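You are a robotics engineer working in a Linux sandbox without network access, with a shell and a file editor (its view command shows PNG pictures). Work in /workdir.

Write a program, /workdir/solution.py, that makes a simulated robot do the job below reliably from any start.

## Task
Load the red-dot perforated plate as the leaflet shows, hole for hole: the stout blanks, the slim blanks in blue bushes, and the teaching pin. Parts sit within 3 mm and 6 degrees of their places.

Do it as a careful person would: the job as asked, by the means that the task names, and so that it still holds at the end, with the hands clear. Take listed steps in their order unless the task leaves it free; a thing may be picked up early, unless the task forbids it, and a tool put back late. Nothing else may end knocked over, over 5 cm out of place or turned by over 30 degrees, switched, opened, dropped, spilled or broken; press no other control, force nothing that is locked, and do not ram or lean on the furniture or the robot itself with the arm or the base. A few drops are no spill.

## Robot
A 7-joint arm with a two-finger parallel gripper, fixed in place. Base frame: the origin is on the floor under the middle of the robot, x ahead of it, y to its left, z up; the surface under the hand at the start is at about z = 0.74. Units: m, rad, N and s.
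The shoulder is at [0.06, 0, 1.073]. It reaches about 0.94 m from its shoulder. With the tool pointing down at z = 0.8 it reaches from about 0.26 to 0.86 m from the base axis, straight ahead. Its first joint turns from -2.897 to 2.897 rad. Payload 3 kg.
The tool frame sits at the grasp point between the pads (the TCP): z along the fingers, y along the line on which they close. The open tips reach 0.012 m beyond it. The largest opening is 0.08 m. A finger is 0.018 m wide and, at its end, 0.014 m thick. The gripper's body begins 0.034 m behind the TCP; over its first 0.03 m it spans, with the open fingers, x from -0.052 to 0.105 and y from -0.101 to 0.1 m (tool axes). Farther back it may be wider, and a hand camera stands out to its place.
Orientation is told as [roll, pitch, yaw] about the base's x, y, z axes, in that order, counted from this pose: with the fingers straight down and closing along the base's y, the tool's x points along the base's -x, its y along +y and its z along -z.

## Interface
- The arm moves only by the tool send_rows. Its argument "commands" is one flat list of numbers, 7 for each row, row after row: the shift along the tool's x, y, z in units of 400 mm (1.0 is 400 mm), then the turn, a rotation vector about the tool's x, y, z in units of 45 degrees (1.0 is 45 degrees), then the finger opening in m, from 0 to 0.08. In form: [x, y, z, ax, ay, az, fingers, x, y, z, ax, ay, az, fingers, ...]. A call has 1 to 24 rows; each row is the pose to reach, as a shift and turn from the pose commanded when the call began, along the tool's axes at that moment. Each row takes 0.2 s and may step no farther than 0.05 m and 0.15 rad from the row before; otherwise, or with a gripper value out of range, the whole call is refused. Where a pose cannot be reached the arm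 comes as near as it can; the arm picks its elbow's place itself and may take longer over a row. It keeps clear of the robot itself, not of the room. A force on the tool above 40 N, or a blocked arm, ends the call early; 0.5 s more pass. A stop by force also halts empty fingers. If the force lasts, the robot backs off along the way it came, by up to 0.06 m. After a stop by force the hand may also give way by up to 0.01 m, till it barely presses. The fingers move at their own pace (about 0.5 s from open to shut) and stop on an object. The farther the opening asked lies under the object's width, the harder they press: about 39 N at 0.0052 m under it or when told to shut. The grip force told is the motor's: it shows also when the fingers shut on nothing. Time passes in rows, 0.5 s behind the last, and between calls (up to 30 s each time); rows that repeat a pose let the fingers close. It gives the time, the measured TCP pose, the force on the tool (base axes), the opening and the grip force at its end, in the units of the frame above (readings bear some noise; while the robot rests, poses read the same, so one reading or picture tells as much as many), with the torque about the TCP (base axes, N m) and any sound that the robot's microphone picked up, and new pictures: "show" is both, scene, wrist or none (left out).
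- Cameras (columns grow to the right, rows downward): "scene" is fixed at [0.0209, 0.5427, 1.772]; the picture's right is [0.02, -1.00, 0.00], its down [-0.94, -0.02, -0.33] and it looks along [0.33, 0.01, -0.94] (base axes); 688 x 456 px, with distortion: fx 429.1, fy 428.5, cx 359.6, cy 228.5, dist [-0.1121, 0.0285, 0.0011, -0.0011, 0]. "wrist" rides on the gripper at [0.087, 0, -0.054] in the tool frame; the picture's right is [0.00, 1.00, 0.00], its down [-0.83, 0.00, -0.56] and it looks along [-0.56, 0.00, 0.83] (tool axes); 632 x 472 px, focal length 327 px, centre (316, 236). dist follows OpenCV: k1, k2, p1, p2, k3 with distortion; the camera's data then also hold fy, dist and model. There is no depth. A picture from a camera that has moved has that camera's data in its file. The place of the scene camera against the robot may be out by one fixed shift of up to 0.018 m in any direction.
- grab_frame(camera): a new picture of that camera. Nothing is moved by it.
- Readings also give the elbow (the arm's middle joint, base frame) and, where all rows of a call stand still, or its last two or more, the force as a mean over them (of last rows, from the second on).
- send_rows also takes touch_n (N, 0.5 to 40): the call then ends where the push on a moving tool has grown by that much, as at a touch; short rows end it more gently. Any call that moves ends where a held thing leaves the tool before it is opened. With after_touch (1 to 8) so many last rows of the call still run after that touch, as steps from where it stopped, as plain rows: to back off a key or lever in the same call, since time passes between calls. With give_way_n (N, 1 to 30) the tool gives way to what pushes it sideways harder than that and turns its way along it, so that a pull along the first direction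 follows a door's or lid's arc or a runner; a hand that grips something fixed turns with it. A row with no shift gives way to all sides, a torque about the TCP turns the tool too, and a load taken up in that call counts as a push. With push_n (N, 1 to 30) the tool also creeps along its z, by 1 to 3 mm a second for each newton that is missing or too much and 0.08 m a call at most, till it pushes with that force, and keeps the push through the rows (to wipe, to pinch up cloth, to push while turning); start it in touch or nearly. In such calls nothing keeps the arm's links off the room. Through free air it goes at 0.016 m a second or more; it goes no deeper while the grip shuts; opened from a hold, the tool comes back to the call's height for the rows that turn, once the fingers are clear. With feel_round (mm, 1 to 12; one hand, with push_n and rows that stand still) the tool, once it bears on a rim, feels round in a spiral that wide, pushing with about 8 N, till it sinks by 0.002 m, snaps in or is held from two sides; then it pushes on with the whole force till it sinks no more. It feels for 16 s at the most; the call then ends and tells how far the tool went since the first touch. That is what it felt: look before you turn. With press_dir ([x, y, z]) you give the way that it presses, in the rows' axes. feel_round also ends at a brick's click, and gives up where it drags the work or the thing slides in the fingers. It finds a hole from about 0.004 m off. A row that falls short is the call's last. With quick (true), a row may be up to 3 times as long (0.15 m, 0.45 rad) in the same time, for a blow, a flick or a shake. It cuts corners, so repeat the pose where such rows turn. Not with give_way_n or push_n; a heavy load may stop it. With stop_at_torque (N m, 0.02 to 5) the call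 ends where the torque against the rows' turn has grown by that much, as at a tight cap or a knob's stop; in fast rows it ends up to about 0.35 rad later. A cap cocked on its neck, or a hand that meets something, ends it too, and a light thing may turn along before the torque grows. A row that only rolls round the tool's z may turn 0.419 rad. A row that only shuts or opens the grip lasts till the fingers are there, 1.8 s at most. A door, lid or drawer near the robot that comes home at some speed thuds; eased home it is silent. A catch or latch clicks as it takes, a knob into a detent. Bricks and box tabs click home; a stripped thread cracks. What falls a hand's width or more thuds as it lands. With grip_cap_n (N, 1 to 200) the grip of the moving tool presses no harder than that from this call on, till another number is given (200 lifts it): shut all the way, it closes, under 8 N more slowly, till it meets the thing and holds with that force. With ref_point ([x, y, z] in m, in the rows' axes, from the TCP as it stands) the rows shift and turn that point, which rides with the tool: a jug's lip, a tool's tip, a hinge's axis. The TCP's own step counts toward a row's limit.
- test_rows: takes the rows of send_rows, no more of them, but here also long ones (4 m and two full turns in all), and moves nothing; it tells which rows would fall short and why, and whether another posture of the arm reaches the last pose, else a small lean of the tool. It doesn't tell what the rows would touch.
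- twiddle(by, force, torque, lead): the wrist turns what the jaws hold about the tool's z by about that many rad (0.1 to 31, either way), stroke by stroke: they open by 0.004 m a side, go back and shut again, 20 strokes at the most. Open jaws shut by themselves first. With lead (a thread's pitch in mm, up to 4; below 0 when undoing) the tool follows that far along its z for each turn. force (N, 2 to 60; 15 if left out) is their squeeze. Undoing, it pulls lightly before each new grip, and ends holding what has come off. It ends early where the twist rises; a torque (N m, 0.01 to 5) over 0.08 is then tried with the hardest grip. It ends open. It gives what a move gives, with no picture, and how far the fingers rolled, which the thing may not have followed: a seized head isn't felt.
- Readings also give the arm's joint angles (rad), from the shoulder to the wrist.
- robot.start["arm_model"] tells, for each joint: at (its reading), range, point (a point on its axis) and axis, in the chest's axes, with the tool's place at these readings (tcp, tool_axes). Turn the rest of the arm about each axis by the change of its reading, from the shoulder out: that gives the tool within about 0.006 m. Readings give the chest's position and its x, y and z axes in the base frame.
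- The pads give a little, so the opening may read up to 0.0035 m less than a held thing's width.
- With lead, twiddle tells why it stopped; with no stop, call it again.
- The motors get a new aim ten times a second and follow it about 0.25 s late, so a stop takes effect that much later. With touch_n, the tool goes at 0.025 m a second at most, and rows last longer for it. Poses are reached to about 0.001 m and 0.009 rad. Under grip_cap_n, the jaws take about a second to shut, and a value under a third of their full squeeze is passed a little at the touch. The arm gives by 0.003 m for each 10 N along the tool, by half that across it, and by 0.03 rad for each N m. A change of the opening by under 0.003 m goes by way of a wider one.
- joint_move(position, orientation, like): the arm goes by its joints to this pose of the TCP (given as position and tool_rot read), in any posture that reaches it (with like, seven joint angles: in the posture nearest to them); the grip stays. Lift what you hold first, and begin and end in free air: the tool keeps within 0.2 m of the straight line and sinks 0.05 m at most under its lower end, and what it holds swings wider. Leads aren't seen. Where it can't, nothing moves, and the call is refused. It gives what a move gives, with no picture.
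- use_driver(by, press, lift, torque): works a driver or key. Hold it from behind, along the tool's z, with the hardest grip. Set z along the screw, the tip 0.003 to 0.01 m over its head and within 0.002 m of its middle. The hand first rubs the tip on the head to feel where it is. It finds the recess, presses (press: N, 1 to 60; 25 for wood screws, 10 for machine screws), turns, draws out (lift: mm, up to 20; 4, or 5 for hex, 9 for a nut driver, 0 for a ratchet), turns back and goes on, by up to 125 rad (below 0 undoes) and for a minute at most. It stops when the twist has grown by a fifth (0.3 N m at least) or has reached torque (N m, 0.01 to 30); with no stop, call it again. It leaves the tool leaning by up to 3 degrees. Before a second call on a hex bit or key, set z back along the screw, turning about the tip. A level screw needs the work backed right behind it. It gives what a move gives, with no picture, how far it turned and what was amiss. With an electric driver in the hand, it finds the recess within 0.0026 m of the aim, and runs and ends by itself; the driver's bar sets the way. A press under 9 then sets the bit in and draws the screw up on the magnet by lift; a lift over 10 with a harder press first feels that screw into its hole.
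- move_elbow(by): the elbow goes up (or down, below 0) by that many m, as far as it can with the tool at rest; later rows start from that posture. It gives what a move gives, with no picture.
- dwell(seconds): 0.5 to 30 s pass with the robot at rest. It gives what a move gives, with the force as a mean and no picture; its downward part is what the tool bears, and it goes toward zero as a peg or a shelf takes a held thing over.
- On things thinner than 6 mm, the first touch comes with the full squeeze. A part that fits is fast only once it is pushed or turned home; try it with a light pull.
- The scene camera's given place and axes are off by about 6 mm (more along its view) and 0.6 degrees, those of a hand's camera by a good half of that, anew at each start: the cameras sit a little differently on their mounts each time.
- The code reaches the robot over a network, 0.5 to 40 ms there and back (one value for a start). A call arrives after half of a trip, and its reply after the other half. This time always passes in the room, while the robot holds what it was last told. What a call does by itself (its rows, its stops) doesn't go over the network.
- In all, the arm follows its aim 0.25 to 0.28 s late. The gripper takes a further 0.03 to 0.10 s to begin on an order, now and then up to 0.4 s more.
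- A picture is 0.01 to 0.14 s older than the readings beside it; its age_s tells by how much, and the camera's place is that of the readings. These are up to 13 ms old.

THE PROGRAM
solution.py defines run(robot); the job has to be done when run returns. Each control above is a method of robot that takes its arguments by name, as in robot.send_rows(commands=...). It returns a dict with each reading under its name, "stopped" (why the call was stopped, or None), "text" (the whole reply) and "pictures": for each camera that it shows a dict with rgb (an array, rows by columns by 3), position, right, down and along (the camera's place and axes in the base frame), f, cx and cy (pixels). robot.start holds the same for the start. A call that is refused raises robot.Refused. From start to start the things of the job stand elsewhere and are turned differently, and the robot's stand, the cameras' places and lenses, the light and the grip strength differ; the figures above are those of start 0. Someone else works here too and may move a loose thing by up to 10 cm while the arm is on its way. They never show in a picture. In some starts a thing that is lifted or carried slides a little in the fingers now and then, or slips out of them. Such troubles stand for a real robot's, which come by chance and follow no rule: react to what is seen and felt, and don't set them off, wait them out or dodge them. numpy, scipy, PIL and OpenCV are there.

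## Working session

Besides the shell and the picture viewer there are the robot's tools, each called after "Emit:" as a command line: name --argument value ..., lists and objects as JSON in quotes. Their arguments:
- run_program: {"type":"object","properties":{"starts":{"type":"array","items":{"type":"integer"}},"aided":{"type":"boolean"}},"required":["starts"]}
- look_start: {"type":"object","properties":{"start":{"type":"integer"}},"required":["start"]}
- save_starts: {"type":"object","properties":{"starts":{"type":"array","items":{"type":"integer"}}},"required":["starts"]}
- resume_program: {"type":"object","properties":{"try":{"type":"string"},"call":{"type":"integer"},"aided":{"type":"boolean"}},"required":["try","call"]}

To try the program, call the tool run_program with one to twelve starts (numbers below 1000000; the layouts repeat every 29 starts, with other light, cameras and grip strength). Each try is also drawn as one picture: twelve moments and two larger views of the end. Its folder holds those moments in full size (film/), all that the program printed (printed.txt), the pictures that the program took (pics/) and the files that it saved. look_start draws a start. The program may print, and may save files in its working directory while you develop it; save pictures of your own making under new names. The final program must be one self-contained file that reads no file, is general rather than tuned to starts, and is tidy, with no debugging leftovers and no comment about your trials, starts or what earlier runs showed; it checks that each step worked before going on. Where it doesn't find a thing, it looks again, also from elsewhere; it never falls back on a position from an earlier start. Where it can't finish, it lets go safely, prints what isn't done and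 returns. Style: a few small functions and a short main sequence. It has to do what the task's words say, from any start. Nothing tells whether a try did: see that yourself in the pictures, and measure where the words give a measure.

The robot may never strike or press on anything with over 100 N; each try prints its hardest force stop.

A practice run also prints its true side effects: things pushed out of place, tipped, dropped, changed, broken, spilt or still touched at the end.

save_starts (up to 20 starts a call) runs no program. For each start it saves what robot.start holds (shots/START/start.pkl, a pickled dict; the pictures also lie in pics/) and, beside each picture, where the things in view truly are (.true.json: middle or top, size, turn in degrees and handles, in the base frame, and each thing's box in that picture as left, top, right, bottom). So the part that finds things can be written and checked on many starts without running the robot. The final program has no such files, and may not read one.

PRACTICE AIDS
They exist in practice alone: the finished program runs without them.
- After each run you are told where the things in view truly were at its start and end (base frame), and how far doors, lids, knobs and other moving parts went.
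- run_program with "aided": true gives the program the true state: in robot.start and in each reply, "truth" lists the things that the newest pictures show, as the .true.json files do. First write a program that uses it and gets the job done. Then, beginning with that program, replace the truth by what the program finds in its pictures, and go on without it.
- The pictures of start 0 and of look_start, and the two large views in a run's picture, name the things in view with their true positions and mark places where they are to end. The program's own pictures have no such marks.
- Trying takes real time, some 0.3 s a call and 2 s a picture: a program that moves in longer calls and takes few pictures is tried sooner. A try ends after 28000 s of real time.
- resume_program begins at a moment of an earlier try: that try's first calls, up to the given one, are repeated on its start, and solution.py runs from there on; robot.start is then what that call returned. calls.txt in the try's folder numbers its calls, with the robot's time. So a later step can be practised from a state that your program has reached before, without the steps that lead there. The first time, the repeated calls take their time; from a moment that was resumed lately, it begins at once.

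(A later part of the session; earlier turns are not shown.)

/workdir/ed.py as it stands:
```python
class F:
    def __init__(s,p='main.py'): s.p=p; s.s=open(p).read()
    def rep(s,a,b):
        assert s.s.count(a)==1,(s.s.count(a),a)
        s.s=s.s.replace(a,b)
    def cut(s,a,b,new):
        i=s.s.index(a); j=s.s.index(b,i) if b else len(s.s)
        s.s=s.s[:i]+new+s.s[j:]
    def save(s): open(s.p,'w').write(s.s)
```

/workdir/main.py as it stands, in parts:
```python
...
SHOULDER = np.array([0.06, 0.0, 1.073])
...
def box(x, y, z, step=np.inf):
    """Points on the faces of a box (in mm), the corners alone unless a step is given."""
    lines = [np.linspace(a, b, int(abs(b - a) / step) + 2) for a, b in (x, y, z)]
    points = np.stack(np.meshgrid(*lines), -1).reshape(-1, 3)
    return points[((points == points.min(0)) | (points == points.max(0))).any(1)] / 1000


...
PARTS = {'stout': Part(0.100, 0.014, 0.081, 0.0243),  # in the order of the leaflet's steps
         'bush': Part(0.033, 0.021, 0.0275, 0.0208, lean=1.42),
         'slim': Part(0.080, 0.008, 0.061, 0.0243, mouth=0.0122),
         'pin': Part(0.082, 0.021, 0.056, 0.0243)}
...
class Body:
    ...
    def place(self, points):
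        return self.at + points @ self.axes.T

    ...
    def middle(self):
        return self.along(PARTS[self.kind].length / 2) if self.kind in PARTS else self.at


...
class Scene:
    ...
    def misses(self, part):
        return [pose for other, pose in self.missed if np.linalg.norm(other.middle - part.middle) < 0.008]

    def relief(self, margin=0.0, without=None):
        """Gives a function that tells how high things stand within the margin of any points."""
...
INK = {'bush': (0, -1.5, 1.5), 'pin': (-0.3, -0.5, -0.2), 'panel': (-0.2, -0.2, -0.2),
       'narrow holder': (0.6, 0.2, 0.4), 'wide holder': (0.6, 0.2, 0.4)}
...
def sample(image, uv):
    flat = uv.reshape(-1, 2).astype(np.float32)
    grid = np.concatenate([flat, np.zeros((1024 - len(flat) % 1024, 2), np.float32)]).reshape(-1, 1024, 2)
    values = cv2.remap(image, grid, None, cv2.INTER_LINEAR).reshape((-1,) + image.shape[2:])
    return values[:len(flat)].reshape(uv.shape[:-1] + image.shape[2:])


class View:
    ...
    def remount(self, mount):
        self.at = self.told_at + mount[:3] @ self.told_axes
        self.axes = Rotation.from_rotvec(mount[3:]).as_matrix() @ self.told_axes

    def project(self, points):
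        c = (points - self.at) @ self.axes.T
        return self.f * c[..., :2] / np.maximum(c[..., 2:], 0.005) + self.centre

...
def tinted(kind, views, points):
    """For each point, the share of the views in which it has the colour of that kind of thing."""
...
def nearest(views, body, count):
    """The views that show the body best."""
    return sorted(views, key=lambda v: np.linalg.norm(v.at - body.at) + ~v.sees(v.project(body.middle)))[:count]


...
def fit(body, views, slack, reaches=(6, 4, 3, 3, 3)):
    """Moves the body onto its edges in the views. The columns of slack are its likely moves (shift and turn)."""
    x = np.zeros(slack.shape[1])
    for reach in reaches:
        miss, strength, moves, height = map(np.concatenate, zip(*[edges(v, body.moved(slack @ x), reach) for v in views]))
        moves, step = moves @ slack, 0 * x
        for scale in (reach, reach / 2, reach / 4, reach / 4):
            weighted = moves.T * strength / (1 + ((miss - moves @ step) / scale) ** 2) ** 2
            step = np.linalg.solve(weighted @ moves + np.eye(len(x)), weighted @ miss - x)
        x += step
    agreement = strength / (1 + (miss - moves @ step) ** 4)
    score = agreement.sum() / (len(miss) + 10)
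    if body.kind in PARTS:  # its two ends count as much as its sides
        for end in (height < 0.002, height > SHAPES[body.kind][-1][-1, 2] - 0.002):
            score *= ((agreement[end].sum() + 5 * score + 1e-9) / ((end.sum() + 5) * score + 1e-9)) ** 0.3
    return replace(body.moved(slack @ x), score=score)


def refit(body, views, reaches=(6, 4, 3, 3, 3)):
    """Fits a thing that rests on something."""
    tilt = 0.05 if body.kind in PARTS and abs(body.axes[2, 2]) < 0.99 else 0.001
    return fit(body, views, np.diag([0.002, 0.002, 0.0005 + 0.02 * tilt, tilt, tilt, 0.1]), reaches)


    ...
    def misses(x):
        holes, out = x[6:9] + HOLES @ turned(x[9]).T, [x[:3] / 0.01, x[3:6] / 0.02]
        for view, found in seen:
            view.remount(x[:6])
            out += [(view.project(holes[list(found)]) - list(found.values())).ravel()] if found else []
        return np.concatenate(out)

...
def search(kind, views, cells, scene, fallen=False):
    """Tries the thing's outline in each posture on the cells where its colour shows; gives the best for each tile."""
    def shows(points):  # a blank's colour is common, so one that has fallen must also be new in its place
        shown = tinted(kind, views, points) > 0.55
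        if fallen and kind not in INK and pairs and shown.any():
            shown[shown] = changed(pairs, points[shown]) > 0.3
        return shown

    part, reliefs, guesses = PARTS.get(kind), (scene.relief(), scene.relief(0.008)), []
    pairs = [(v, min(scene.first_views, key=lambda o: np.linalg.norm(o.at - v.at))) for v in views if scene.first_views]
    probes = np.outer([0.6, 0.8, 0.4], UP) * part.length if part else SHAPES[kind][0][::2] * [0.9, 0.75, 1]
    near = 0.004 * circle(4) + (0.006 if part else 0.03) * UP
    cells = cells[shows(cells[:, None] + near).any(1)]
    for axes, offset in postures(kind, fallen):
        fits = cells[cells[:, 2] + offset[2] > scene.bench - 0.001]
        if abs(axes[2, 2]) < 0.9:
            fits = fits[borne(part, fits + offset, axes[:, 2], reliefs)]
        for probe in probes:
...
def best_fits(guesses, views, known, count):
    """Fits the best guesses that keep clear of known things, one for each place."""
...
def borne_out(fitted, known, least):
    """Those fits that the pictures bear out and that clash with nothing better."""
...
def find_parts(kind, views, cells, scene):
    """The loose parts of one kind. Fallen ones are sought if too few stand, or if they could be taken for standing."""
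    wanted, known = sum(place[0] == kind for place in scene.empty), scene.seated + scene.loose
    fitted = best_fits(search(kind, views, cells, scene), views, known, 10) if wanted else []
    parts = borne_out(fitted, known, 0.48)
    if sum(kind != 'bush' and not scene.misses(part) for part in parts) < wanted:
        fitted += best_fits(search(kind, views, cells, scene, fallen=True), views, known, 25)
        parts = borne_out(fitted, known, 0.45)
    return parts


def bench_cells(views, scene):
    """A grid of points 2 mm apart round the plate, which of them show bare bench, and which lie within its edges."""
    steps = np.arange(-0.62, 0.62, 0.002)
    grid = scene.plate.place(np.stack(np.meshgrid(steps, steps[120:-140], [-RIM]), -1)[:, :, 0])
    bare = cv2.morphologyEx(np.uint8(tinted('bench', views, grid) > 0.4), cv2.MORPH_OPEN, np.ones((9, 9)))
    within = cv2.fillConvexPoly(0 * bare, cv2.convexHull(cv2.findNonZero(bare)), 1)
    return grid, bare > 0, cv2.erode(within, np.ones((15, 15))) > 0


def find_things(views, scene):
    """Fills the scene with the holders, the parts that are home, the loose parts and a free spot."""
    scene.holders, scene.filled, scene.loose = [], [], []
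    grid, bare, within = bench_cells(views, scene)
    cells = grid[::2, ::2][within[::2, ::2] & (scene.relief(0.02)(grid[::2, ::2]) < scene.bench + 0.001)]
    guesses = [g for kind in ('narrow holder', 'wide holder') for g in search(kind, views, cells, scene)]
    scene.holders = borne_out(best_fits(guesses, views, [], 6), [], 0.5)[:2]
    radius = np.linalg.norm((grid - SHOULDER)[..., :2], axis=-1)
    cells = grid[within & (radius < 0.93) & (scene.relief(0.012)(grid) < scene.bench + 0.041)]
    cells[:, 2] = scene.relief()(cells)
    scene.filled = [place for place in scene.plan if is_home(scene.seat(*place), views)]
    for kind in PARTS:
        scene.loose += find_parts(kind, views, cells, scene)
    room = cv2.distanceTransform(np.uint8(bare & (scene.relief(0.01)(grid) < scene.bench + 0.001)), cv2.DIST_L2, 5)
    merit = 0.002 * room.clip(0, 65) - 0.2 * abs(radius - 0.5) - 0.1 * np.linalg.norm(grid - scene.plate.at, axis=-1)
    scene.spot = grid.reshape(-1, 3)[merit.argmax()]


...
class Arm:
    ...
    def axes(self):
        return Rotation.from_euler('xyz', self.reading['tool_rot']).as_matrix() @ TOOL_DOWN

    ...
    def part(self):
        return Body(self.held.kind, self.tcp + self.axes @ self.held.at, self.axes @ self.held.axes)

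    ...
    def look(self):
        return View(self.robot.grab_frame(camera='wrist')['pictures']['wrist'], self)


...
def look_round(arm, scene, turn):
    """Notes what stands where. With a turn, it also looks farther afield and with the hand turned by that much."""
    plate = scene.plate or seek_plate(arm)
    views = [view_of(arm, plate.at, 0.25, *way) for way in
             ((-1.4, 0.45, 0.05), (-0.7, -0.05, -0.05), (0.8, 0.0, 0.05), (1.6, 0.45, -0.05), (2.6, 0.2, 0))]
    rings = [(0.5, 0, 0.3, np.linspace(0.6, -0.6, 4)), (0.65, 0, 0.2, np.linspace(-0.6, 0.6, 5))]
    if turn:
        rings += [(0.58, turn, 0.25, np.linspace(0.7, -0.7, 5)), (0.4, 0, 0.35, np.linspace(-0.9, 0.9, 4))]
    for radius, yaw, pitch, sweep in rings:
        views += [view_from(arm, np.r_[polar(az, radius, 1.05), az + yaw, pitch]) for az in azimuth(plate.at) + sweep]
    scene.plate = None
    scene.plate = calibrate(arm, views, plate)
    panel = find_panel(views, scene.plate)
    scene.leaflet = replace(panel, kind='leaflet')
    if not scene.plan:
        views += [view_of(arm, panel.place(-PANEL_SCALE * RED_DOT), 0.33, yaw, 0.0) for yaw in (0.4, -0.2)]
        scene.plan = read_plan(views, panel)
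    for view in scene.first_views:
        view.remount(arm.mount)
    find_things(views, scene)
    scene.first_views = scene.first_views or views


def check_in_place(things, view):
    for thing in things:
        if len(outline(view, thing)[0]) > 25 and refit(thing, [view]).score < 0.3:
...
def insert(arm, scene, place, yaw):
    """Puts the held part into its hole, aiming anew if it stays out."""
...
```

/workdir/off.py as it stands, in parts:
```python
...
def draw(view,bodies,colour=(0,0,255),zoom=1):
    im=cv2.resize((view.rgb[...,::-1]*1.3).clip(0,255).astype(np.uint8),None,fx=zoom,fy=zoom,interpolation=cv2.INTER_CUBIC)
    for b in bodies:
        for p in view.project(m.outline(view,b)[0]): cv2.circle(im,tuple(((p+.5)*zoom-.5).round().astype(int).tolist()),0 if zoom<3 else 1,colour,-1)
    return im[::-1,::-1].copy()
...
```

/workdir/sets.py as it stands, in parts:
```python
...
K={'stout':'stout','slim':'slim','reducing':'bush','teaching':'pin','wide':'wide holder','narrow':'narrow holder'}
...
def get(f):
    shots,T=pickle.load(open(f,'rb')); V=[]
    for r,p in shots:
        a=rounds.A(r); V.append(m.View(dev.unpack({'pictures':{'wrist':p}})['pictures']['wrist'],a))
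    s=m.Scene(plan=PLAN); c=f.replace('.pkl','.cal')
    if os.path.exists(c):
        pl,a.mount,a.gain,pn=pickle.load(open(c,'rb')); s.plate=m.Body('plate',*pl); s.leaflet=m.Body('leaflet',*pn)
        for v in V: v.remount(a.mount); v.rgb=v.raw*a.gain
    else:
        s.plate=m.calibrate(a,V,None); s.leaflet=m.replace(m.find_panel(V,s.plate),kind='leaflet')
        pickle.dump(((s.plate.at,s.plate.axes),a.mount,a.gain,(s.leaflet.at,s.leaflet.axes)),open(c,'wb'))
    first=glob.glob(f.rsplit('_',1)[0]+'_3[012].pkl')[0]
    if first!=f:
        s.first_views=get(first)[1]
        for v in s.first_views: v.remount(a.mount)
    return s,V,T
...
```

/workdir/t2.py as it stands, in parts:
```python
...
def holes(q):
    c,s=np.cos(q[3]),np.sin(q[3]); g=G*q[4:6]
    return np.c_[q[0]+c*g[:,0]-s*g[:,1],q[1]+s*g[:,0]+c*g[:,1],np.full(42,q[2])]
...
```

View /workdir/tmp/a.png

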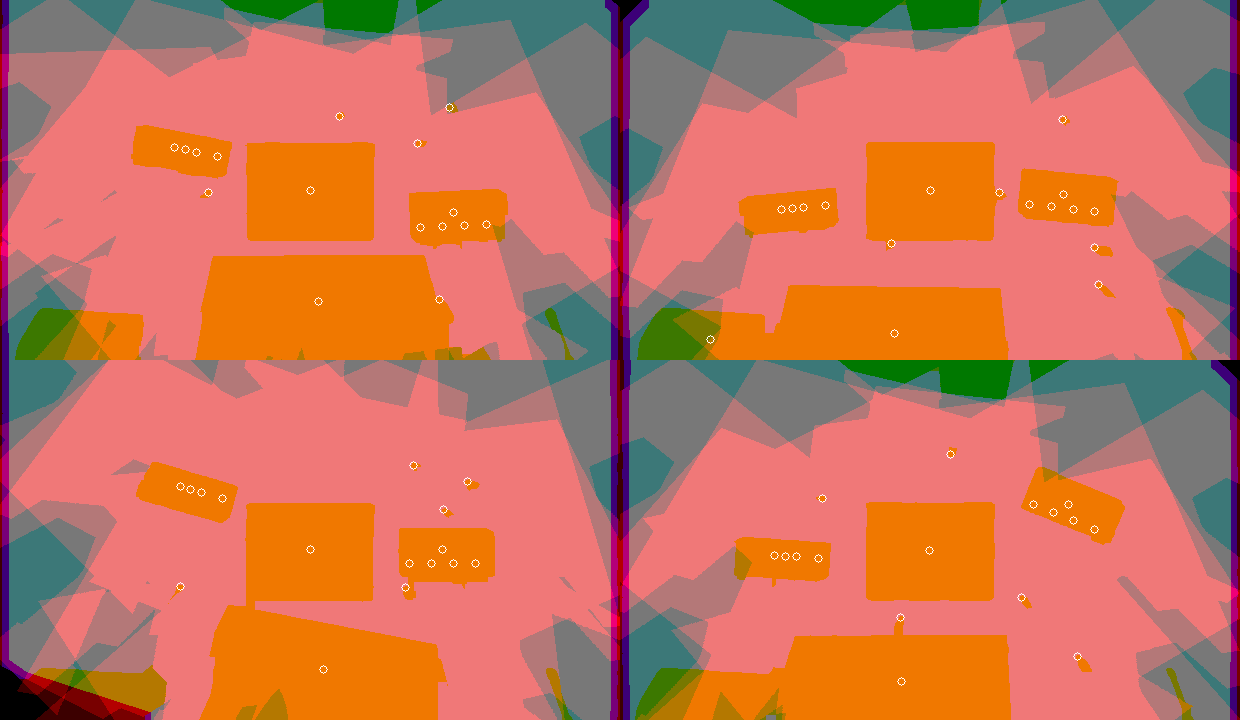

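```bash
cd /workdir && cat > /tmp/h.py <<'EOF'
import sys; sys.path.insert(0,'/workdir')
import sets,main as m,numpy as np,cv2,dev,off
s,V,T=sets.get('sets/013_start3_30.pkl')
c=np.array([0.874,-0.224,0.7405]); b=m.Body('bush',c,np.eye(3),0.738)
print([s.relief(x)(c) for x in (0,0.006,0.012,0.02)], (c-s.leaflet.at)@s.leaflet.axes)
print(m.tinted('bush',V,c+np.outer([0.006,0.013,0.02,0.026],m.UP)), dev.B(m.refit(b,m.nearest(V,b,6))))
ims=[]
for v in m.nearest(V,b,6):
    u=v.project(c).astype(int).clip(0,[631,471]); im=np.pad(off.draw(v,[b],zoom=2)[::-1,::-1],((150,150),(150,150),(0,0))); ims.append(im[2*u[1]:2*u[1]+300,2*u[0]:2*u[0]+300][::-1,::-1])
cv2.imwrite('tmp/a.png',np.vstack([np.hstack(ims[:3]),np.hstack(ims[3:])]))
EOF
python /tmp/h.py; sed -n 1,22p runs/013_start3/trace.txt | grep bush | cut -c1-200;  grep "plan bush" runs/013_start3/trace.txt | cut -c1-200
```

```text
[np.float32(0.7397659), np.float32(0.7397659), np.float32(0.7397659), np.float32(0.7397659)] [ 0.1754  0.0255 -0.0854]
[0.4839 0.4839 0.5769 0.5769] bush(0.8731 -0.2245 0.7404 ax -0.00 0.00 1.00 s0.50)
    bush(0.5611 -0.1806 0.7400 ax 0.00 0.00 1.00 s0.85)
    bush(0.5073 -0.0235 0.7400 ax 0.00 0.00 1.00 s0.84)
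    bush(0.4885 -0.2440 0.7402 ax 0.00 -0.00 1.00 s0.78)
    bush(0.8732 -0.2246 0.7400 ax 0.00 0.00 1.00 s0.52)
[94 2.5s] plan bush(0.5073 -0.0235 0.7400 ax 0.00 0.00 1.00 s0.84) pick [ 0.5073 -0.0235  0.7725  0.4975  0.    ] place [ 0.643   0.104   0.7936 -0.1734  0.    ] seat
[136 2.6s] plan bush(0.5611 -0.1806 0.7400 ax 0.00 0.00 1.00 s0.85) pick [ 0.5611 -0.1806  0.7725  0.2042  0.    ] place [ 0.643   0.058   0.7936 -0.4508  0.    ] seat
[162 2.7s] plan bush(0.4885 -0.2440 0.7402 ax 0.00 -0.00 1.00 s0.78) pick [ 0.4885 -0.244   0.7727  0.1324  0.    ] place [0.6429 0.012  0.7936 0.4706 0.    ] seat
[190 5.9s] plan bush(0.8732 -0.2246 0.7400 ax 0.00 0.00 1.00 s0.52) pick [ 0.8707 -0.2266  0.7714  0.6806 -0.6981] place [ 0.6406 -0.0363  0.7965  0.7918 -0.6981] seat
```

View /workdir/tmp/a.png

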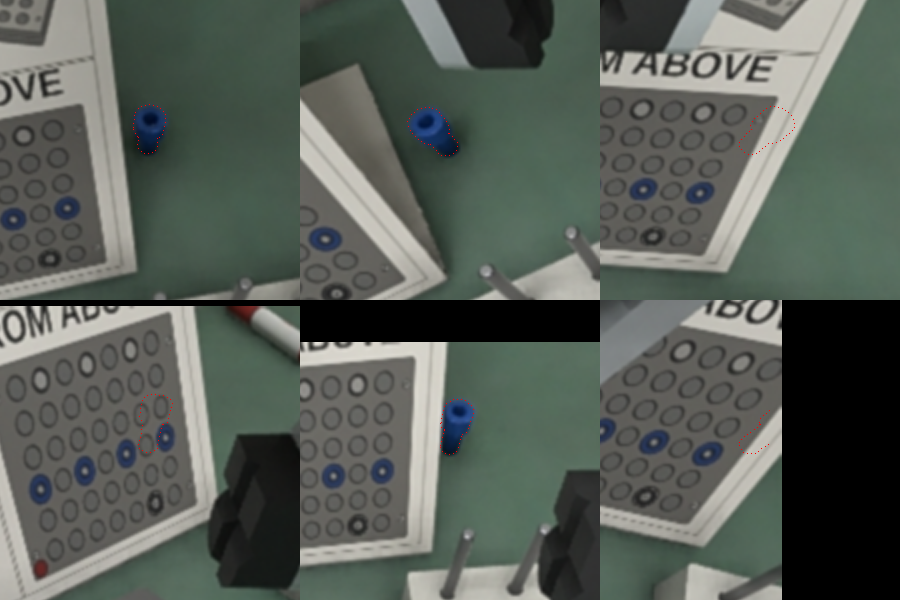

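```bash
cd /workdir && grep -n "sees(\|\.clear" main.py
```

```text
210:        self.clear = 1 - cv2.dilate(hidden, np.ones((9, 9))).astype(np.float32)
220:    def sees(self, uv):
221:        return sample(self.clear, uv) > 0.99
238:        (r, g, b), seen = np.moveaxis(sample(view.rgb, uv), -1, 0), view.sees(uv)
251:        now, before, seen = sample(view.raw, uv), sample(twin.raw, twin.project(points)), view.sees(uv)
258:    return sorted(views, key=lambda v: np.linalg.norm(v.at - body.at) + ~v.sees(v.project(body.middle)))[:count]
279:    keep = view.sees(uv) & (points[:, 2] > body.floor)
341:        light, seen = sample(view.rgb.mean(2), uv), view.sees(uv).all(2)
360:    for h in np.flatnonzero(view.sees(uv).all((1, 2))):
375:        guesses = [(v, last_seen) for v in views if v.sees(v.project(last_seen.at))]
394:    arm.mount, arm.gain = x[:6], 100 / np.median(np.concatenate([sample(v.raw, uv)[v.sees(uv)] for v, uv in webs]), 0)
421:        for h in np.flatnonzero(view.sees(uv).all((1, 2))):
437:    steep = view.sees(view.project(holes)) & (unit(view.at - holes)[:, 2] > 0.5)
```

```bash
cd /workdir && cat > /tmp/e.py <<'EOF'
import sys; sys.path.insert(0,'/workdir')
from ed import F
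f=F()
f.rep("""        self.clear = 1 - cv2.dilate(hidden, np.ones((9, 9))).astype(np.float32)
""","""        self.depth = 2 - 2 * cv2.dilate(hidden, np.ones((9, 9))).astype(np.float32)  # how far each px sees
""")
f.rep("""    def sees(self, uv):
        return sample(self.clear, uv) > 0.99
""",'''    def locate(self, points):
        """The px of the points, and whether they are in sight."""
        uv = self.project(points)
        return uv, abs((points - self.at) @ self.axes[2]) < sample(self.depth, uv)

    def sees(self, points):
        return self.locate(points)[1]

    def hide_behind(self, things):
        """Takes what lies behind the tops of these things out of sight."""
        points = np.concatenate([thing.place(TOPS[thing.kind]) for thing in things])
        uv, seen = self.locate(points)
        depth = np.full_like(self.depth, 2)
        np.minimum.at(depth, tuple(uv[seen].round().astype(int).T[::-1]), (points[seen] - self.at) @ self.axes[2])
        self.depth = np.minimum(self.depth, cv2.erode(depth, np.ones((5, 5))) + 0.012)
''')
f.rep("""        uv = view.project(points)
        (r, g, b), seen = np.moveaxis(sample(view.rgb, uv), -1, 0), view.sees(uv)
""","""        uv, seen = view.locate(points)
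        r, g, b = np.moveaxis(sample(view.rgb, uv), -1, 0)
""")
f.rep("""        uv = view.project(points)
        now, before, seen = sample(view.raw, uv), sample(twin.raw, twin.project(points)), view.sees(uv)
""","""        uv, seen = view.locate(points)
        now, before = sample(view.raw, uv), sample(twin.raw, twin.project(points))
""")
f.rep("~v.sees(v.project(body.middle))","~v.sees(body.middle)")
f.rep("""    uv = view.project(points)
    keep = view.sees(uv) & (points[:, 2] > body.floor)
""","""    uv, keep = view.locate(points)
    keep &= points[:, 2] > body.floor
""")
f.rep("""        uv = view.project(dot + points)
        light, seen = sample(view.rgb.mean(2), uv), view.sees(uv).all(2)
        hole, between = light[..., 0], light[..., 1:].min(2)
        score = (seen * (""","""        uv, seen = view.locate(dot + points)
        light = sample(view.rgb.mean(2), uv)
        hole, between = light[..., 0], light[..., 1:].min(2)
        score = (seen.all(2) * (""")
f.rep("    uv = view.project(holes[:, None, None] + spokes","    uv, seen = view.locate(holes[:, None, None] + spokes")
f.rep("""    for h in np.flatnonzero(view.sees(uv).all((1, 2))):
        miss""","""    for h in np.flatnonzero(seen.all((1, 2))):
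        miss""")
f.rep("v.sees(v.project(last_seen.at))","v.sees(last_seen.at)")
f.rep("""    webs = [(v, v.project(plate.place(HOLES + [0.0115, 0.0117, 0]))) for v, _ in guesses]
    arm.mount, arm.gain = x[:6], 100 / np.median(np.concatenate([sample(v.raw, uv)[v.sees(uv)] for v, uv in webs]), 0)
""","""    webs = plate.place(HOLES + [0.0115, 0.0117, 0])
    greys = np.concatenate([sample(v.raw, v.project(webs))[v.sees(webs)] for v, _ in guesses])
    arm.mount, arm.gain = x[:6], 100 / np.median(greys, axis=0)
""")
f.rep("        uv = view.project(rings)\n","        uv, seen = view.locate(rings)\n")
f.rep("        for h in np.flatnonzero(view.sees(uv).all((1, 2))):","        for h in np.flatnonzero(seen.all((1, 2))):")
f.rep("np.median(seen, axis=0) for seen in looks","np.median(look, axis=0) for look in looks")
f.rep("view.sees(view.project(holes))","view.sees(holes)")
f.rep("""HOLES = np.array([[(c""","""TOPS = {'narrow holder': box((-88, 88), (-33, 33), (30, 30), 1.5), 'wide holder': box((-88, 88), (-43, 43), (30, 30), 1.5),
        'plate': box((-93, 93), (-73, 73), (0, 0), 1.5), 'leaflet': box((-275, 144), (-22, 276), (0, 0), 1.5)}
HOLES = np.array([[(c""")
f.rep("""    radius = np.linalg.norm((grid - SHOULDER)[..., :2], axis=-1)
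""","""    for view in views:
        view.hide_behind(scene.fixtures)
    radius = np.linalg.norm((grid - SHOULDER)[..., :2], axis=-1)
""")
f.rep("""    @property
    def empty(self):""","""    @property
    def fixtures(self):
        return [self.plate, self.leaflet] + self.holders

    @property
    def empty(self):""")
f.rep("things = [self.plate, self.leaflet] + self.holders + self.seated + self.loose","things = self.fixtures + self.seated + self.loose")
f.rep("""        views.append(arm.look())
        check_in_place""","""        views.append(arm.look())
        views[-1].hide_behind(scene.fixtures)
        check_in_place""")
f.save()
EOF
python /tmp/e.py;  (nohup python sets.py $(sed -n '1~2p' /tmp/all) > tmp/o1.txt 2>&1 &); (nohup python sets.py $(sed -n '2~2p' /tmp/all) > tmp/o2.txt 2>&1 &); sleep 575; cat tmp/o1.txt tmp/o2.txt | sort | cut -c1-400
```

```text
012_start4_30 48s filled 0 
012_start4_371 16s filled 12 
013_start1_196 35s filled 5 slim ok(tilt 0/0 d0.7 s0.58); bush ok(tilt 81/80 d1.2 s0.92); slim ok(tilt 0/0 d0.7 s0.54)
013_start1_32 142s filled 0 slim ok(tilt 0/0 d0.6 s0.55); slim ok(tilt 0/0 d0.3 s0.58); slim ok(tilt 0/12 d1.9 s0.48); FALSE slim(0.5195 0.7419 0.7442 ax -0.63 0.77 -0.01 s0.67); FALSE slim(0.6757 0.5539 0.7443 ax 0.63 -0.78 0.01 s0.57); FALSE slim(0.6159 0.6425 0.7612 ax -0.51 0.82 0.24 s0.56); FALSE slim(0.0762 0.9206 0.7455 ax 0.52 0.84 -0.16 s0.53); FALSE slim(0.6213 0.6190 0.7448 ax 0.64 -0.7
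013_start1_381 11s filled 12 
013_start3_30 45s filled 0 
013_start3_366 14s filled 12 
013_start7_30 41s filled 0 
013_start7_348 15s filled 12 
013_start8_157 39s filled 4 
013_start8_279 21s filled 7 
013_start8_30 43s filled 0 
015_start11_214 37s filled 6 
015_start11_31 41s filled 0 
015_start11_396 12s filled 12 
015_start21_230 34s filled 6 slim ok(tilt 0/0 d0.2 s0.59); bush ok(tilt 90/92 d0.6 s0.85); slim ok(tilt 0/0 d0.9 s0.54)
015_start21_31 47s filled 0 bush ok(tilt 180/179 d1.4 s0.89); slim ok(tilt 0/0 d0.6 s0.54)
015_start21_313 34s filled 6 slim ok(tilt 0/0 d0.8 s0.57); bush ok(tilt 90/95 d0.6 s0.85); slim ok(tilt 0/0 d0.6 s0.58)
015_start21_398 32s filled 6 slim ok(tilt 0/0 d0.8 s0.58); slim ok(tilt 0/0 d0.6 s0.57); bush ok(tilt 90/92 d1.1 s0.83)
015_start21_482 33s filled 6 slim ok(tilt 0/0 d0.3 s0.58); bush ok(tilt 81/82 d1.0 s0.86); slim ok(tilt 0/0 d0.8 s0.53)
015_start21_659 10s filled 12 
015_start2_201 38s filled 5 bush ok(tilt 90/92 d1.1 s0.86); slim ok(tilt 0/0 d0.5 s0.57); slim ok(tilt 0/0 d0.6 s0.57)
015_start2_261 33s filled 6 bush ok(tilt 90/87 d0.8 s0.87); slim ok(tilt 0/0 d1.0 s0.60); slim ok(tilt 0/0 d1.1 s0.55)
015_start2_31 43s filled 0 bush ok(tilt 90/92 d1.0 s0.82); MISSING bush [0.709, 0.135, 0.756] tilt 0 (d5); slim ok(tilt 0/0 d0.7 s0.59); FALSE bush(0.7200 0.1341 0.7425 ax -0.39 0.02 0.92 s0.77)
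015_start2_386 31s filled 6 bush ok(tilt 90/87 d0.8 s0.87); slim ok(tilt 0/0 d1.0 s0.57); slim ok(tilt 0/0 d1.3 s0.57); slim ok(tilt 0/0 d0.4 s0.58)
015_start5_31 47s filled 0 
016_start18_143 33s filled 3 bush ok(tilt 180/179 d1.1 s0.87)
016_start18_274 33s filled 4 bush ok(tilt 180/179 d1.9 s0.88); bush ok(tilt 81/80 d1.2 s0.87)
```

```bash
cd /workdir && cat > /tmp/h.py <<'EOF'
import sys; sys.path.insert(0,'/workdir')
import sets,main as m,numpy as np,cv2,dev,off
rows=[]
for f,kind,pick in (('sets/015_start2_31.pkl','bush',lambda T:[[0.709,0.135,0.756]]),('sets/013_start1_32.pkl','slim',lambda T:[t['centre'] for t in T if t['name'][:4]=='slim'])):
  s,V,T=sets.get(f)
  for c in pick(T):
    b=m.Body(kind,np.array(c)-m.UP*m.PARTS[kind].length/2,np.eye(3),0.738 if kind=='bush' else 0.768)
    N=m.nearest(V,b,6); r=m.refit(b,N); print(dev.B(r),np.array([m.refit(r,[v]).score for v in m.nearest(V,b,10)]).round(2))
    ims=[]
    for v in N:
        u=v.project(b.middle).astype(int).clip(0,[631,471]); im=np.pad(off.draw(v,[r],zoom=2)[::-1,::-1],((110,110),(110,110),(0,0))); ims.append(im[2*u[1]:2*u[1]+220,2*u[0]:2*u[0]+220][::-1,::-1])
    rows.append(np.hstack(ims))
cv2.imwrite('tmp/a.png',np.vstack(rows))
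EOF
python /tmp/h.py
```

```text
bush(0.7093 0.1347 0.7397 ax -0.00 -0.00 1.00 s0.75) [0.74 0.71 0.68 0.74 0.   0.   0.   0.   0.   0.  ]
slim(0.6555 0.3598 0.7460 ax 0.00 -0.00 1.00 s0.67) [0.68 0.6  0.56 0.66 0.65 0.55 0.54 0.64 0.   0.  ]
slim(0.6895 0.3320 0.7461 ax -0.00 -0.00 1.00 s0.55) [0.57 0.51 0.45 0.67 0.52 0.   0.   0.   0.   0.  ]
slim(0.7234 0.3041 0.7459 ax -0.00 -0.00 1.00 s0.60) [0.58 0.48 0.69 0.34 0.58 0.44 0.   0.   0.   0.  ]
slim(0.7575 0.2760 0.7458 ax -0.00 -0.00 1.00 s0.48) [0.47 0.51 0.58 0.29 0.   0.   0.   0.   0.   0.48]
```

View /workdir/tmp/a.png

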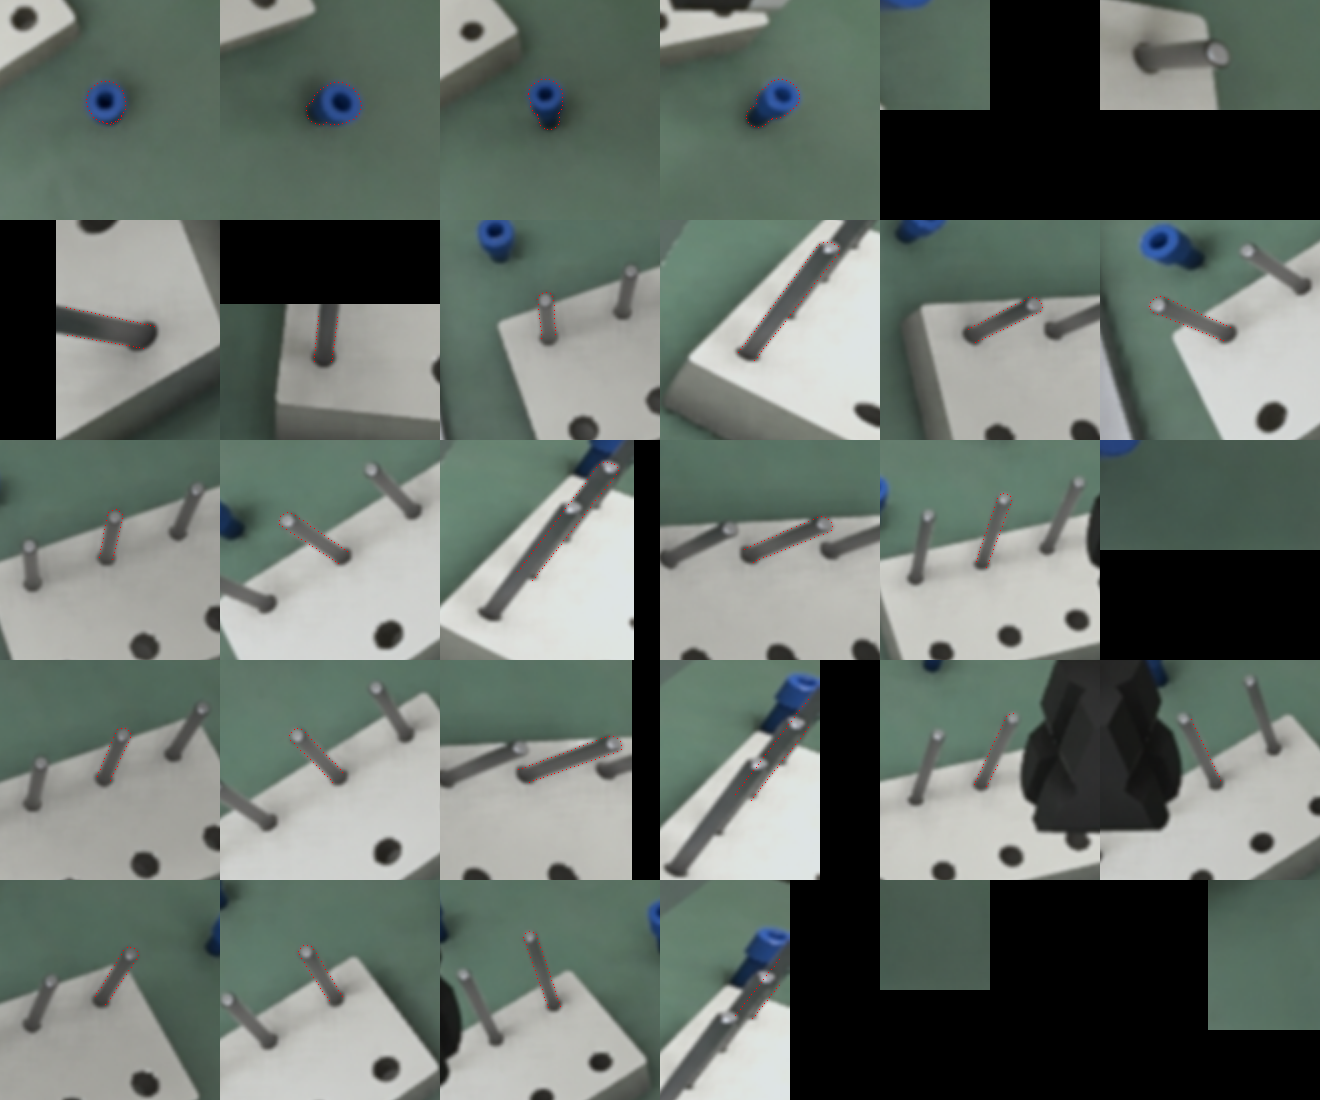

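```bash
cd /workdir && pkill -f sets.py; sed -i 's/if abs(axes\[2, 2\]) < 0.9:\(.*\)$/if abs(axes[2, 2]) < 0.95:/' main.py && grep -n "< 0.95" main.py; cat > /tmp/k.py <<'EOF'
import sys,glob; sys.path.insert(0,'/workdir')
import sets,main as m,numpy as np,dev
for f in sys.argv[1:]:
    s,V,T=sets.get(f); out=[]
    def fp(kind,views,cells,scene):
        fitted=m.best_fits(m.search(kind,views,cells,scene),views,scene.seated+scene.loose,10); P=m.borne_out(fitted,scene.seated+scene.loose,0.2)
        ok=lambda p:any(sets.K.get(t['name'].split()[0])==kind and np.linalg.norm(p.middle-t['centre'])<0.004 for t in T)
        out.append('%s %.2f/%.2f'%(kind[:2],min([p.score for p in P if ok(p)],default=np.nan),max([p.score for p in P if not ok(p)],default=0)))
        return [p for p in P if ok(p)]
    m.find_parts=fp; m.find_things(V,s); print(f[5:-4],*out,'holders',[round(h.score,2) for h in s.holders],flush=True)
EOF
ls sets/*.pkl | grep -E "_3[012].pkl|start1_196|start8_279|start5_365|start21_230|start24_210|start18_345" > /tmp/l; python /tmp/k.py $(sed -n '1~2p' /tmp/l) > tmp/o1.txt & python /tmp/k.py $(sed -n '2~2p' /tmp/l) > tmp/o2.txt; wait; cat tmp/o1.txt tmp/o2.txt | sed 's/np.float64//g' | sort
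```

```text
515:        if abs(axes[2, 2]) < 0.95:
012_start4_30 st 0.68/0.33 bu 0.83/0.00 sl 0.67/0.33 pi 0.85/0.00 holders [(0.92), (0.89)]
013_start1_196 st nan/0.30 bu 0.86/0.31 sl 0.54/0.29 pi 0.76/0.00 holders [(0.92), (0.89)]
013_start1_32 st 0.68/0.29 bu 0.83/0.00 sl 0.47/0.28 pi 0.87/0.00 holders [(0.89), (0.85)]
013_start3_30 st 0.73/0.29 bu 0.81/0.00 sl 0.61/0.39 pi 0.87/0.00 holders [(0.91), (0.9)]
013_start7_30 st 0.72/0.29 bu 0.87/0.00 sl 0.67/0.33 pi 0.85/0.00 holders [(0.91), (0.87)]
013_start8_279 st nan/0.34 bu nan/0.00 sl 0.65/0.39 pi 0.86/0.00 holders [(0.94), (0.9)]
013_start8_30 st 0.74/0.34 bu 0.81/0.00 sl 0.63/0.36 pi 0.90/0.00 holders [(0.93), (0.9)]
015_start11_31 st 0.78/0.35 bu 0.86/0.00 sl 0.69/0.34 pi 0.85/0.00 holders [(0.91), (0.88)]
015_start21_230 st nan/0.29 bu nan/0.21 sl 0.54/0.28 pi 0.90/0.00 holders [(0.94), (0.88)]
015_start21_31 st 0.69/0.31 bu 0.48/0.00 sl 0.54/0.36 pi 0.90/0.00 holders [(0.88), (0.86)]
015_start2_31 st 0.75/0.30 bu 0.76/0.22 sl 0.59/0.33 pi 0.85/0.00 holders [(0.89), (0.87)]
015_start5_31 st 0.66/0.36 bu 0.79/0.00 sl 0.65/0.42 pi 0.87/0.00 holders [(0.93), (0.9)]
016_start18_30 st 0.66/0.31 bu 0.82/0.00 sl 0.65/0.44 pi 0.93/0.00 holders [(0.92), (0.91)]
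016_start18_345 st nan/0.41 bu 0.83/0.28 sl 0.65/0.32 pi 0.91/0.00 holders [(0.97), (0.9)]
016_start24_210 st nan/0.42 bu nan/0.27 sl 0.60/0.34 pi 0.88/0.00 holders [(0.96), (0.92)]
016_start24_30 st 0.77/0.38 bu 0.52/0.00 sl 0.61/0.37 pi 0.87/0.00 holders [(0.91), (0.88)]
016_start2_30 st 0.73/0.29 bu 0.72/0.21 sl 0.56/0.29 pi 0.86/0.00 holders [(0.89), (0.87)]
016_start5_30 st 0.61/0.37 bu 0.79/0.00 sl 0.65/0.44 pi 0.85/0.00 holders [(0.93), (0.9)]
016_start5_365 st nan/0.32 bu nan/0.00 sl 0.69/0.40 pi 0.84/0.00 holders [(0.96), (0.95)]
017_start0_30 st 0.77/0.36 bu 0.83/0.00 sl 0.67/0.42 pi 0.88/0.00 holders [(0.92), (0.87)]
017_start10_30 st 0.65/0.35 bu 0.86/0.00 sl 0.71/0.47 pi 0.91/0.00 holders [(0.94), (0.88)]
017_start14_30 st 0.73/0.34 bu 0.86/0.00 sl 0.68/0.46 pi 0.91/0.00 holders [(0.93), (0.92)]
017_start6_30 st 0.70/0.31 bu 0.78/0.00 sl 0.61/0.32 pi 0.94/0.00 holders [(0.9), (0.87)]
017_start9_30 st 0.63/0.32 bu 0.81/0.00 sl 0.56/0.28 pi 0.89/0.00 holders [(0.9), (0.9)]
```

```bash
cd /workdir && cat > /tmp/e.py <<'EOF'
import sys; sys.path.insert(0,'/workdir')
from ed import F
f=F()
f.cut("    parts = borne_out(fitted, known, 0.48)","def bench_cells(",'''    parts = borne_out(fitted, known, 0.5)
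    if sum(kind != 'bush' and not scene.misses(part) for part in parts) < wanted:
        fitted += best_fits(search(kind, views, cells, scene, fallen=True), views, known, 25)
    parts = borne_out(fitted, known, 0.4)
    wanted += sum(bool(scene.misses(part)) for part in parts)
    return [part for rank, part in enumerate(parts) if rank < wanted or part.score > 0.55]


''')
f.rep("if fallen and kind not in INK and pairs and shown.any():","if fallen and kind not in INK and shown.any():")
f.rep(" for v in views if scene.first_views]"," for v in views]")
f.rep("""    for view in scene.first_views:
        view.remount(arm.mount)
    find_things(views, scene)
    scene.first_views = scene.first_views or views
""","""    scene.first_views = scene.first_views or views
    for view in scene.first_views:
        view.remount(arm.mount)
    find_things(views, scene)
""")
f.rep("(scene.relief(0.012)(grid) < scene.bench + 0.041)]","(scene.relief(0.008)(grid) == scene.relief(0.008, scene.leaflet)(grid))]")
f.save()
f=F('sets.py')
f.rep("    if first!=f:","    s.first_views=V\n    if first!=f:")
f.save()
EOF
python /tmp/e.py; ls sets/*.pkl | grep -E "017_|013_start1_32|015_start2_31|013_start3_30|016_" > /tmp/all; (nohup python sets.py $(sed -n '1~2p' /tmp/all | tac) > tmp/o1.txt 2>&1 &); (nohup python sets.py $(sed -n '2~2p' /tmp/all | tac) > tmp/o2.txt 2>&1 &); sleep 575; cat tmp/o1.txt tmp/o2.txt | sort | cut -c1-500
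```

```text
016_start18_345 30s filled 5 bush ok(tilt 81/81 d0.6 s0.89)
016_start24_210 32s filled 6 bush ok(tilt 81/82 d0.2 s0.84); slim ok(tilt 0/0 d1.3 s0.60)
016_start24_371 12s filled 12 
016_start2_30 42s filled 0 bush ok(tilt 90/92 d1.1 s0.82); slim ok(tilt 0/0 d1.1 s0.56)
016_start5_199 40s filled 5 
016_start5_30 47s filled 0 
016_start5_365 18s filled 10 
016_start5_455 11s filled 12 
017_start0_277 176s filled 7 stout ok(tilt 112/68 d0.7 s0.82); slim ok(tilt 81/81 d0.9 s0.71); FALSE slim(0.3576 0.5394 0.7575 ax 0.70 -0.71 0.06 s0.56)
017_start0_30 35s filled 0 
017_start10_30 45s filled 0 
017_start14_284 101s filled 7 pin ok(tilt 90/89 d0.8 s0.89); MISSING slim [0.625, 0.41, 0.744] tilt 90 (d9); slim ok(tilt 90/90 d0.5 s0.91); FALSE slim(0.5934 0.3854 0.7448 ax 0.67 0.74 0.11 s0.43)
017_start14_30 41s filled 0 
017_start6_295 153s filled 7 stout ok(tilt 90/89 d0.6 s0.74); pin ok(tilt 90/89 d1.0 s0.92); MISSING slim [0.74, -0.005, 0.744] tilt 90 (d190); MISSING slim [0.737, -0.032, 0.744] tilt 90 (d196); FALSE slim(0.7326 0.2234 0.7537 ax 0.01 -0.99 0.16 s0.45); FALSE slim(0.6891 -0.2270 0.7437 ax 0.92 -0.01 0.40 s0.41)
017_start6_30 41s filled 0 
017_start9_279 181s filled 7 MISSING stout [0.676, 0.108, 0.787] tilt 90 (d29); MISSING pin [0.84, 0.37, 0.751] tilt 90 (d1000); MISSING slim [0.628, -0.116, 0.744] tilt 90 (d113); MISSING slim [1.046, -0.235, 0.744] tilt 90 (d445); FALSE stout(0.6659 0.1312 0.7862 ax 0.01 -0.99 -0.13 s0.41); FALSE slim(0.8228 0.4079 0.7448 ax 0.31 -0.95 0.06 s0.61); FALSE slim(0.6227 -0.0091 0.7565 ax 1.00 -0.01 0.02 s0.43)
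017_start9_30 45s filled 0 slim ok(tilt 0/0 d0.9 s0.56)
```

```bash
cd /workdir && pkill -f sets.py; cat > /tmp/e.py <<'EOF'
import sys; sys.path.insert(0,'/workdir')
from ed import F
f=F()
f.rep("""    for kind in PARTS:
        scene.loose +=""","""    for kind in ('bush', 'pin', 'stout', 'slim'):  # the plainest to see first
        scene.loose +=""")
f.save()
EOF
python /tmp/e.py; cat > /tmp/g.py <<'EOF'
import sys; sys.path.insert(0,'/workdir')
import sets,main as m,numpy as np,dev,pickle
f,kind=sys.argv[1:3]
s,V,T=sets.get(f); keep={}
s0=m.search
class Stop(Exception): pass
def search(k,views,cells,scene,fallen=False):
    if k==kind and fallen: keep['g']=s0(k,views,cells,scene,fallen); raise Stop
    return s0(k,views,cells,scene,fallen) if not fallen else []
m.search=search
try: m.find_things(V,s)
except Stop: pass
G=sorted(keep['g'],key=lambda g:-g.score); print(len(G))
for t in T:
    if t['tilt']>20 and sets.K.get(t['name'].split()[0])==kind:
        print(t['centre'])
        for i,g in [(i,g) for i,g in enumerate(G) if np.linalg.norm(g.middle-t['centre'])<0.012][:6]: print('   ',i,dev.B(g),dev.B(m.refit(g,m.nearest(V,g,6))))
for g in G[:30:3]: print(dev.B(g),g.middle.round(3))
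EOF
python /tmp/g.py sets/017_start9_279.pkl stout > tmp/o1.txt & python /tmp/g.py sets/017_start6_295.pkl slim; wait; cat tmp/o1.txt
```

```text
1881
[0.74, -0.005, 0.744]
    2 slim(0.7003 0.0075 0.7438 ax 0.98 -0.18 0.00 s0.45) slim(0.6988 0.0068 0.7453 ax 0.99 -0.17 -0.01 s0.33)
    4 slim(0.7795 -0.0059 0.7438 ax -0.99 0.14 -0.00 s0.43) slim(0.7778 -0.0068 0.7442 ax -0.99 0.17 0.02 s0.32)
    9 slim(0.7767 -0.0072 0.7436 ax -0.95 0.23 0.20 s0.40) slim(0.7786 -0.0079 0.7416 ax -0.97 0.21 0.13 s0.32)
    14 slim(0.7784 -0.0091 0.7437 ax -0.97 0.24 0.10 s0.39) slim(0.7793 -0.0122 0.7429 ax -0.96 0.27 0.11 s0.38)
    23 slim(0.7780 -0.0110 0.7438 ax -0.97 0.24 0.00 s0.36) slim(0.7794 -0.0123 0.7432 ax -0.97 0.25 0.06 s0.41)
    47 slim(0.7023 0.0096 0.7438 ax 0.96 -0.28 0.00 s0.34) slim(0.7017 0.0075 0.7457 ax 0.97 -0.25 -0.03 s0.42)
[0.737, -0.032, 0.744]
    8 slim(0.7744 -0.0347 0.7437 ax -0.99 -0.06 0.10 s0.40) slim(0.7771 -0.0321 0.7450 ax -0.99 -0.12 0.03 s0.35)
    11 slim(0.6898 -0.0387 0.7437 ax 1.00 0.00 0.10 s0.40) slim(0.6908 -0.0413 0.7428 ax 1.00 0.03 0.08 s0.21)
    15 slim(0.7740 -0.0206 0.7438 ax -0.99 -0.16 0.00 s0.39) slim(0.7770 -0.0218 0.7434 ax -0.99 -0.16 -0.04 s0.37)
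    17 slim(0.6982 -0.0308 0.7438 ax 1.00 0.10 0.00 s0.38) slim(0.6980 -0.0326 0.7437 ax 0.99 0.11 -0.06 s0.36)
    29 slim(0.7018 -0.0408 0.7437 ax 0.99 0.10 0.10 s0.35) slim(0.7003 -0.0419 0.7457 ax 0.99 0.14 0.02 s0.31)
    51 slim(0.7780 -0.0267 0.7438 ax -1.00 -0.06 0.00 s0.33) slim(0.7778 -0.0273 0.7434 ax -1.00 -0.06 -0.01 s0.37)
slim(0.8022 0.3499 0.7438 ax -0.65 -0.76 0.00 s0.46) [0.776 0.32  0.744]
slim(0.7922 0.3338 0.7438 ax -0.73 -0.69 0.00 s0.44) [0.763 0.306 0.744]
slim(0.7628 -0.0388 0.7436 ax -0.98 0.04 0.20 s0.40) [ 0.724 -0.037  0.752]
slim(0.7767 -0.0072 0.7436 ax -0.95 0.23 0.20 s0.40) [0.739 0.002 0.752]
slim(0.7962 0.3619 0.7438 ax -0.65 -0.76 0.00 s0.39) [0.77  0.332 0.744]
slim(0.7740 -0.0206 0.7438 ax -0.99 -0.16 0.00 s0.39) [ 0.735 -0.027  0.744]
slim(0.7604 -0.0029 0.7437 ax -0.99 0.14 0.10 s0.38) [0.721 0.003 0.748]
slim(0.6895 -0.0387 0.7436 ax 0.98 0.00 0.20 s0.37) [ 0.729 -0.039  0.752]
slim(0.7568 0.0010 0.7436 ax -0.97 0.14 0.20 s0.36) [0.718 0.007 0.752]
slim(0.7610 0.3005 0.7438 ax 0.62 0.78 0.00 s0.36) [0.786 0.332 0.744]
4890
[0.676, 0.108, 0.787]
    0 stout(0.6770 0.0552 0.7869 ax -0.19 0.98 0.08 s0.48) stout(0.6756 0.0569 0.7878 ax -0.17 0.99 0.03 s0.30)
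    1 stout(0.6584 0.1562 0.7871 ax 0.17 -0.99 0.00 s0.48) stout(0.6589 0.1561 0.7905 ax 0.17 -0.99 -0.02 s0.33)
    2 stout(0.6769 0.0577 0.7871 ax -0.19 0.98 0.00 s0.47) stout(0.6755 0.0575 0.7879 ax -0.17 0.99 0.03 s0.30)
    3 stout(0.6728 0.0537 0.7871 ax -0.11 0.99 0.00 s0.46) stout(0.6755 0.0555 0.7872 ax -0.16 0.99 0.04 s0.29)
    4 stout(0.6949 0.0557 0.7871 ax -0.19 0.98 0.00 s0.45) stout(0.6931 0.0563 0.7896 ax -0.17 0.99 0.02 s0.32)
    9 stout(0.6583 0.1622 0.7871 ax 0.17 -0.99 0.00 s0.42) stout(0.6582 0.1594 0.7905 ax 0.17 -0.99 -0.02 s0.25)
stout(0.6770 0.0552 0.7869 ax -0.19 0.98 0.08 s0.48) [0.668 0.104 0.791]
stout(0.6728 0.0537 0.7871 ax -0.11 0.99 0.00 s0.46) [0.667 0.103 0.787]
stout(0.6775 0.0562 0.7866 ax -0.26 0.94 0.24 s0.44) [0.665 0.103 0.798]
stout(0.6583 0.1622 0.7871 ax 0.17 -0.99 0.00 s0.42) [0.667 0.113 0.787]
stout(0.6646 0.0577 0.7871 ax 0.05 1.00 0.00 s0.41) [0.667 0.108 0.787]
stout(0.6451 0.0371 0.7860 ax -0.10 0.92 0.39 s0.40) [0.64  0.083 0.805]
stout(0.5876 -0.1171 0.7471 ax 1.00 0.00 0.00 s0.39) [ 0.638 -0.117  0.747]
stout(0.6451 0.0396 0.7863 ax -0.10 0.94 0.31 s0.39) [0.64  0.087 0.802]
stout(0.6773 0.0567 0.7868 ax -0.26 0.95 0.16 s0.38) [0.664 0.104 0.795]
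stout(0.6749 0.0601 0.7845 ax -0.31 0.68 0.66 s0.38) [0.659 0.094 0.818]
```

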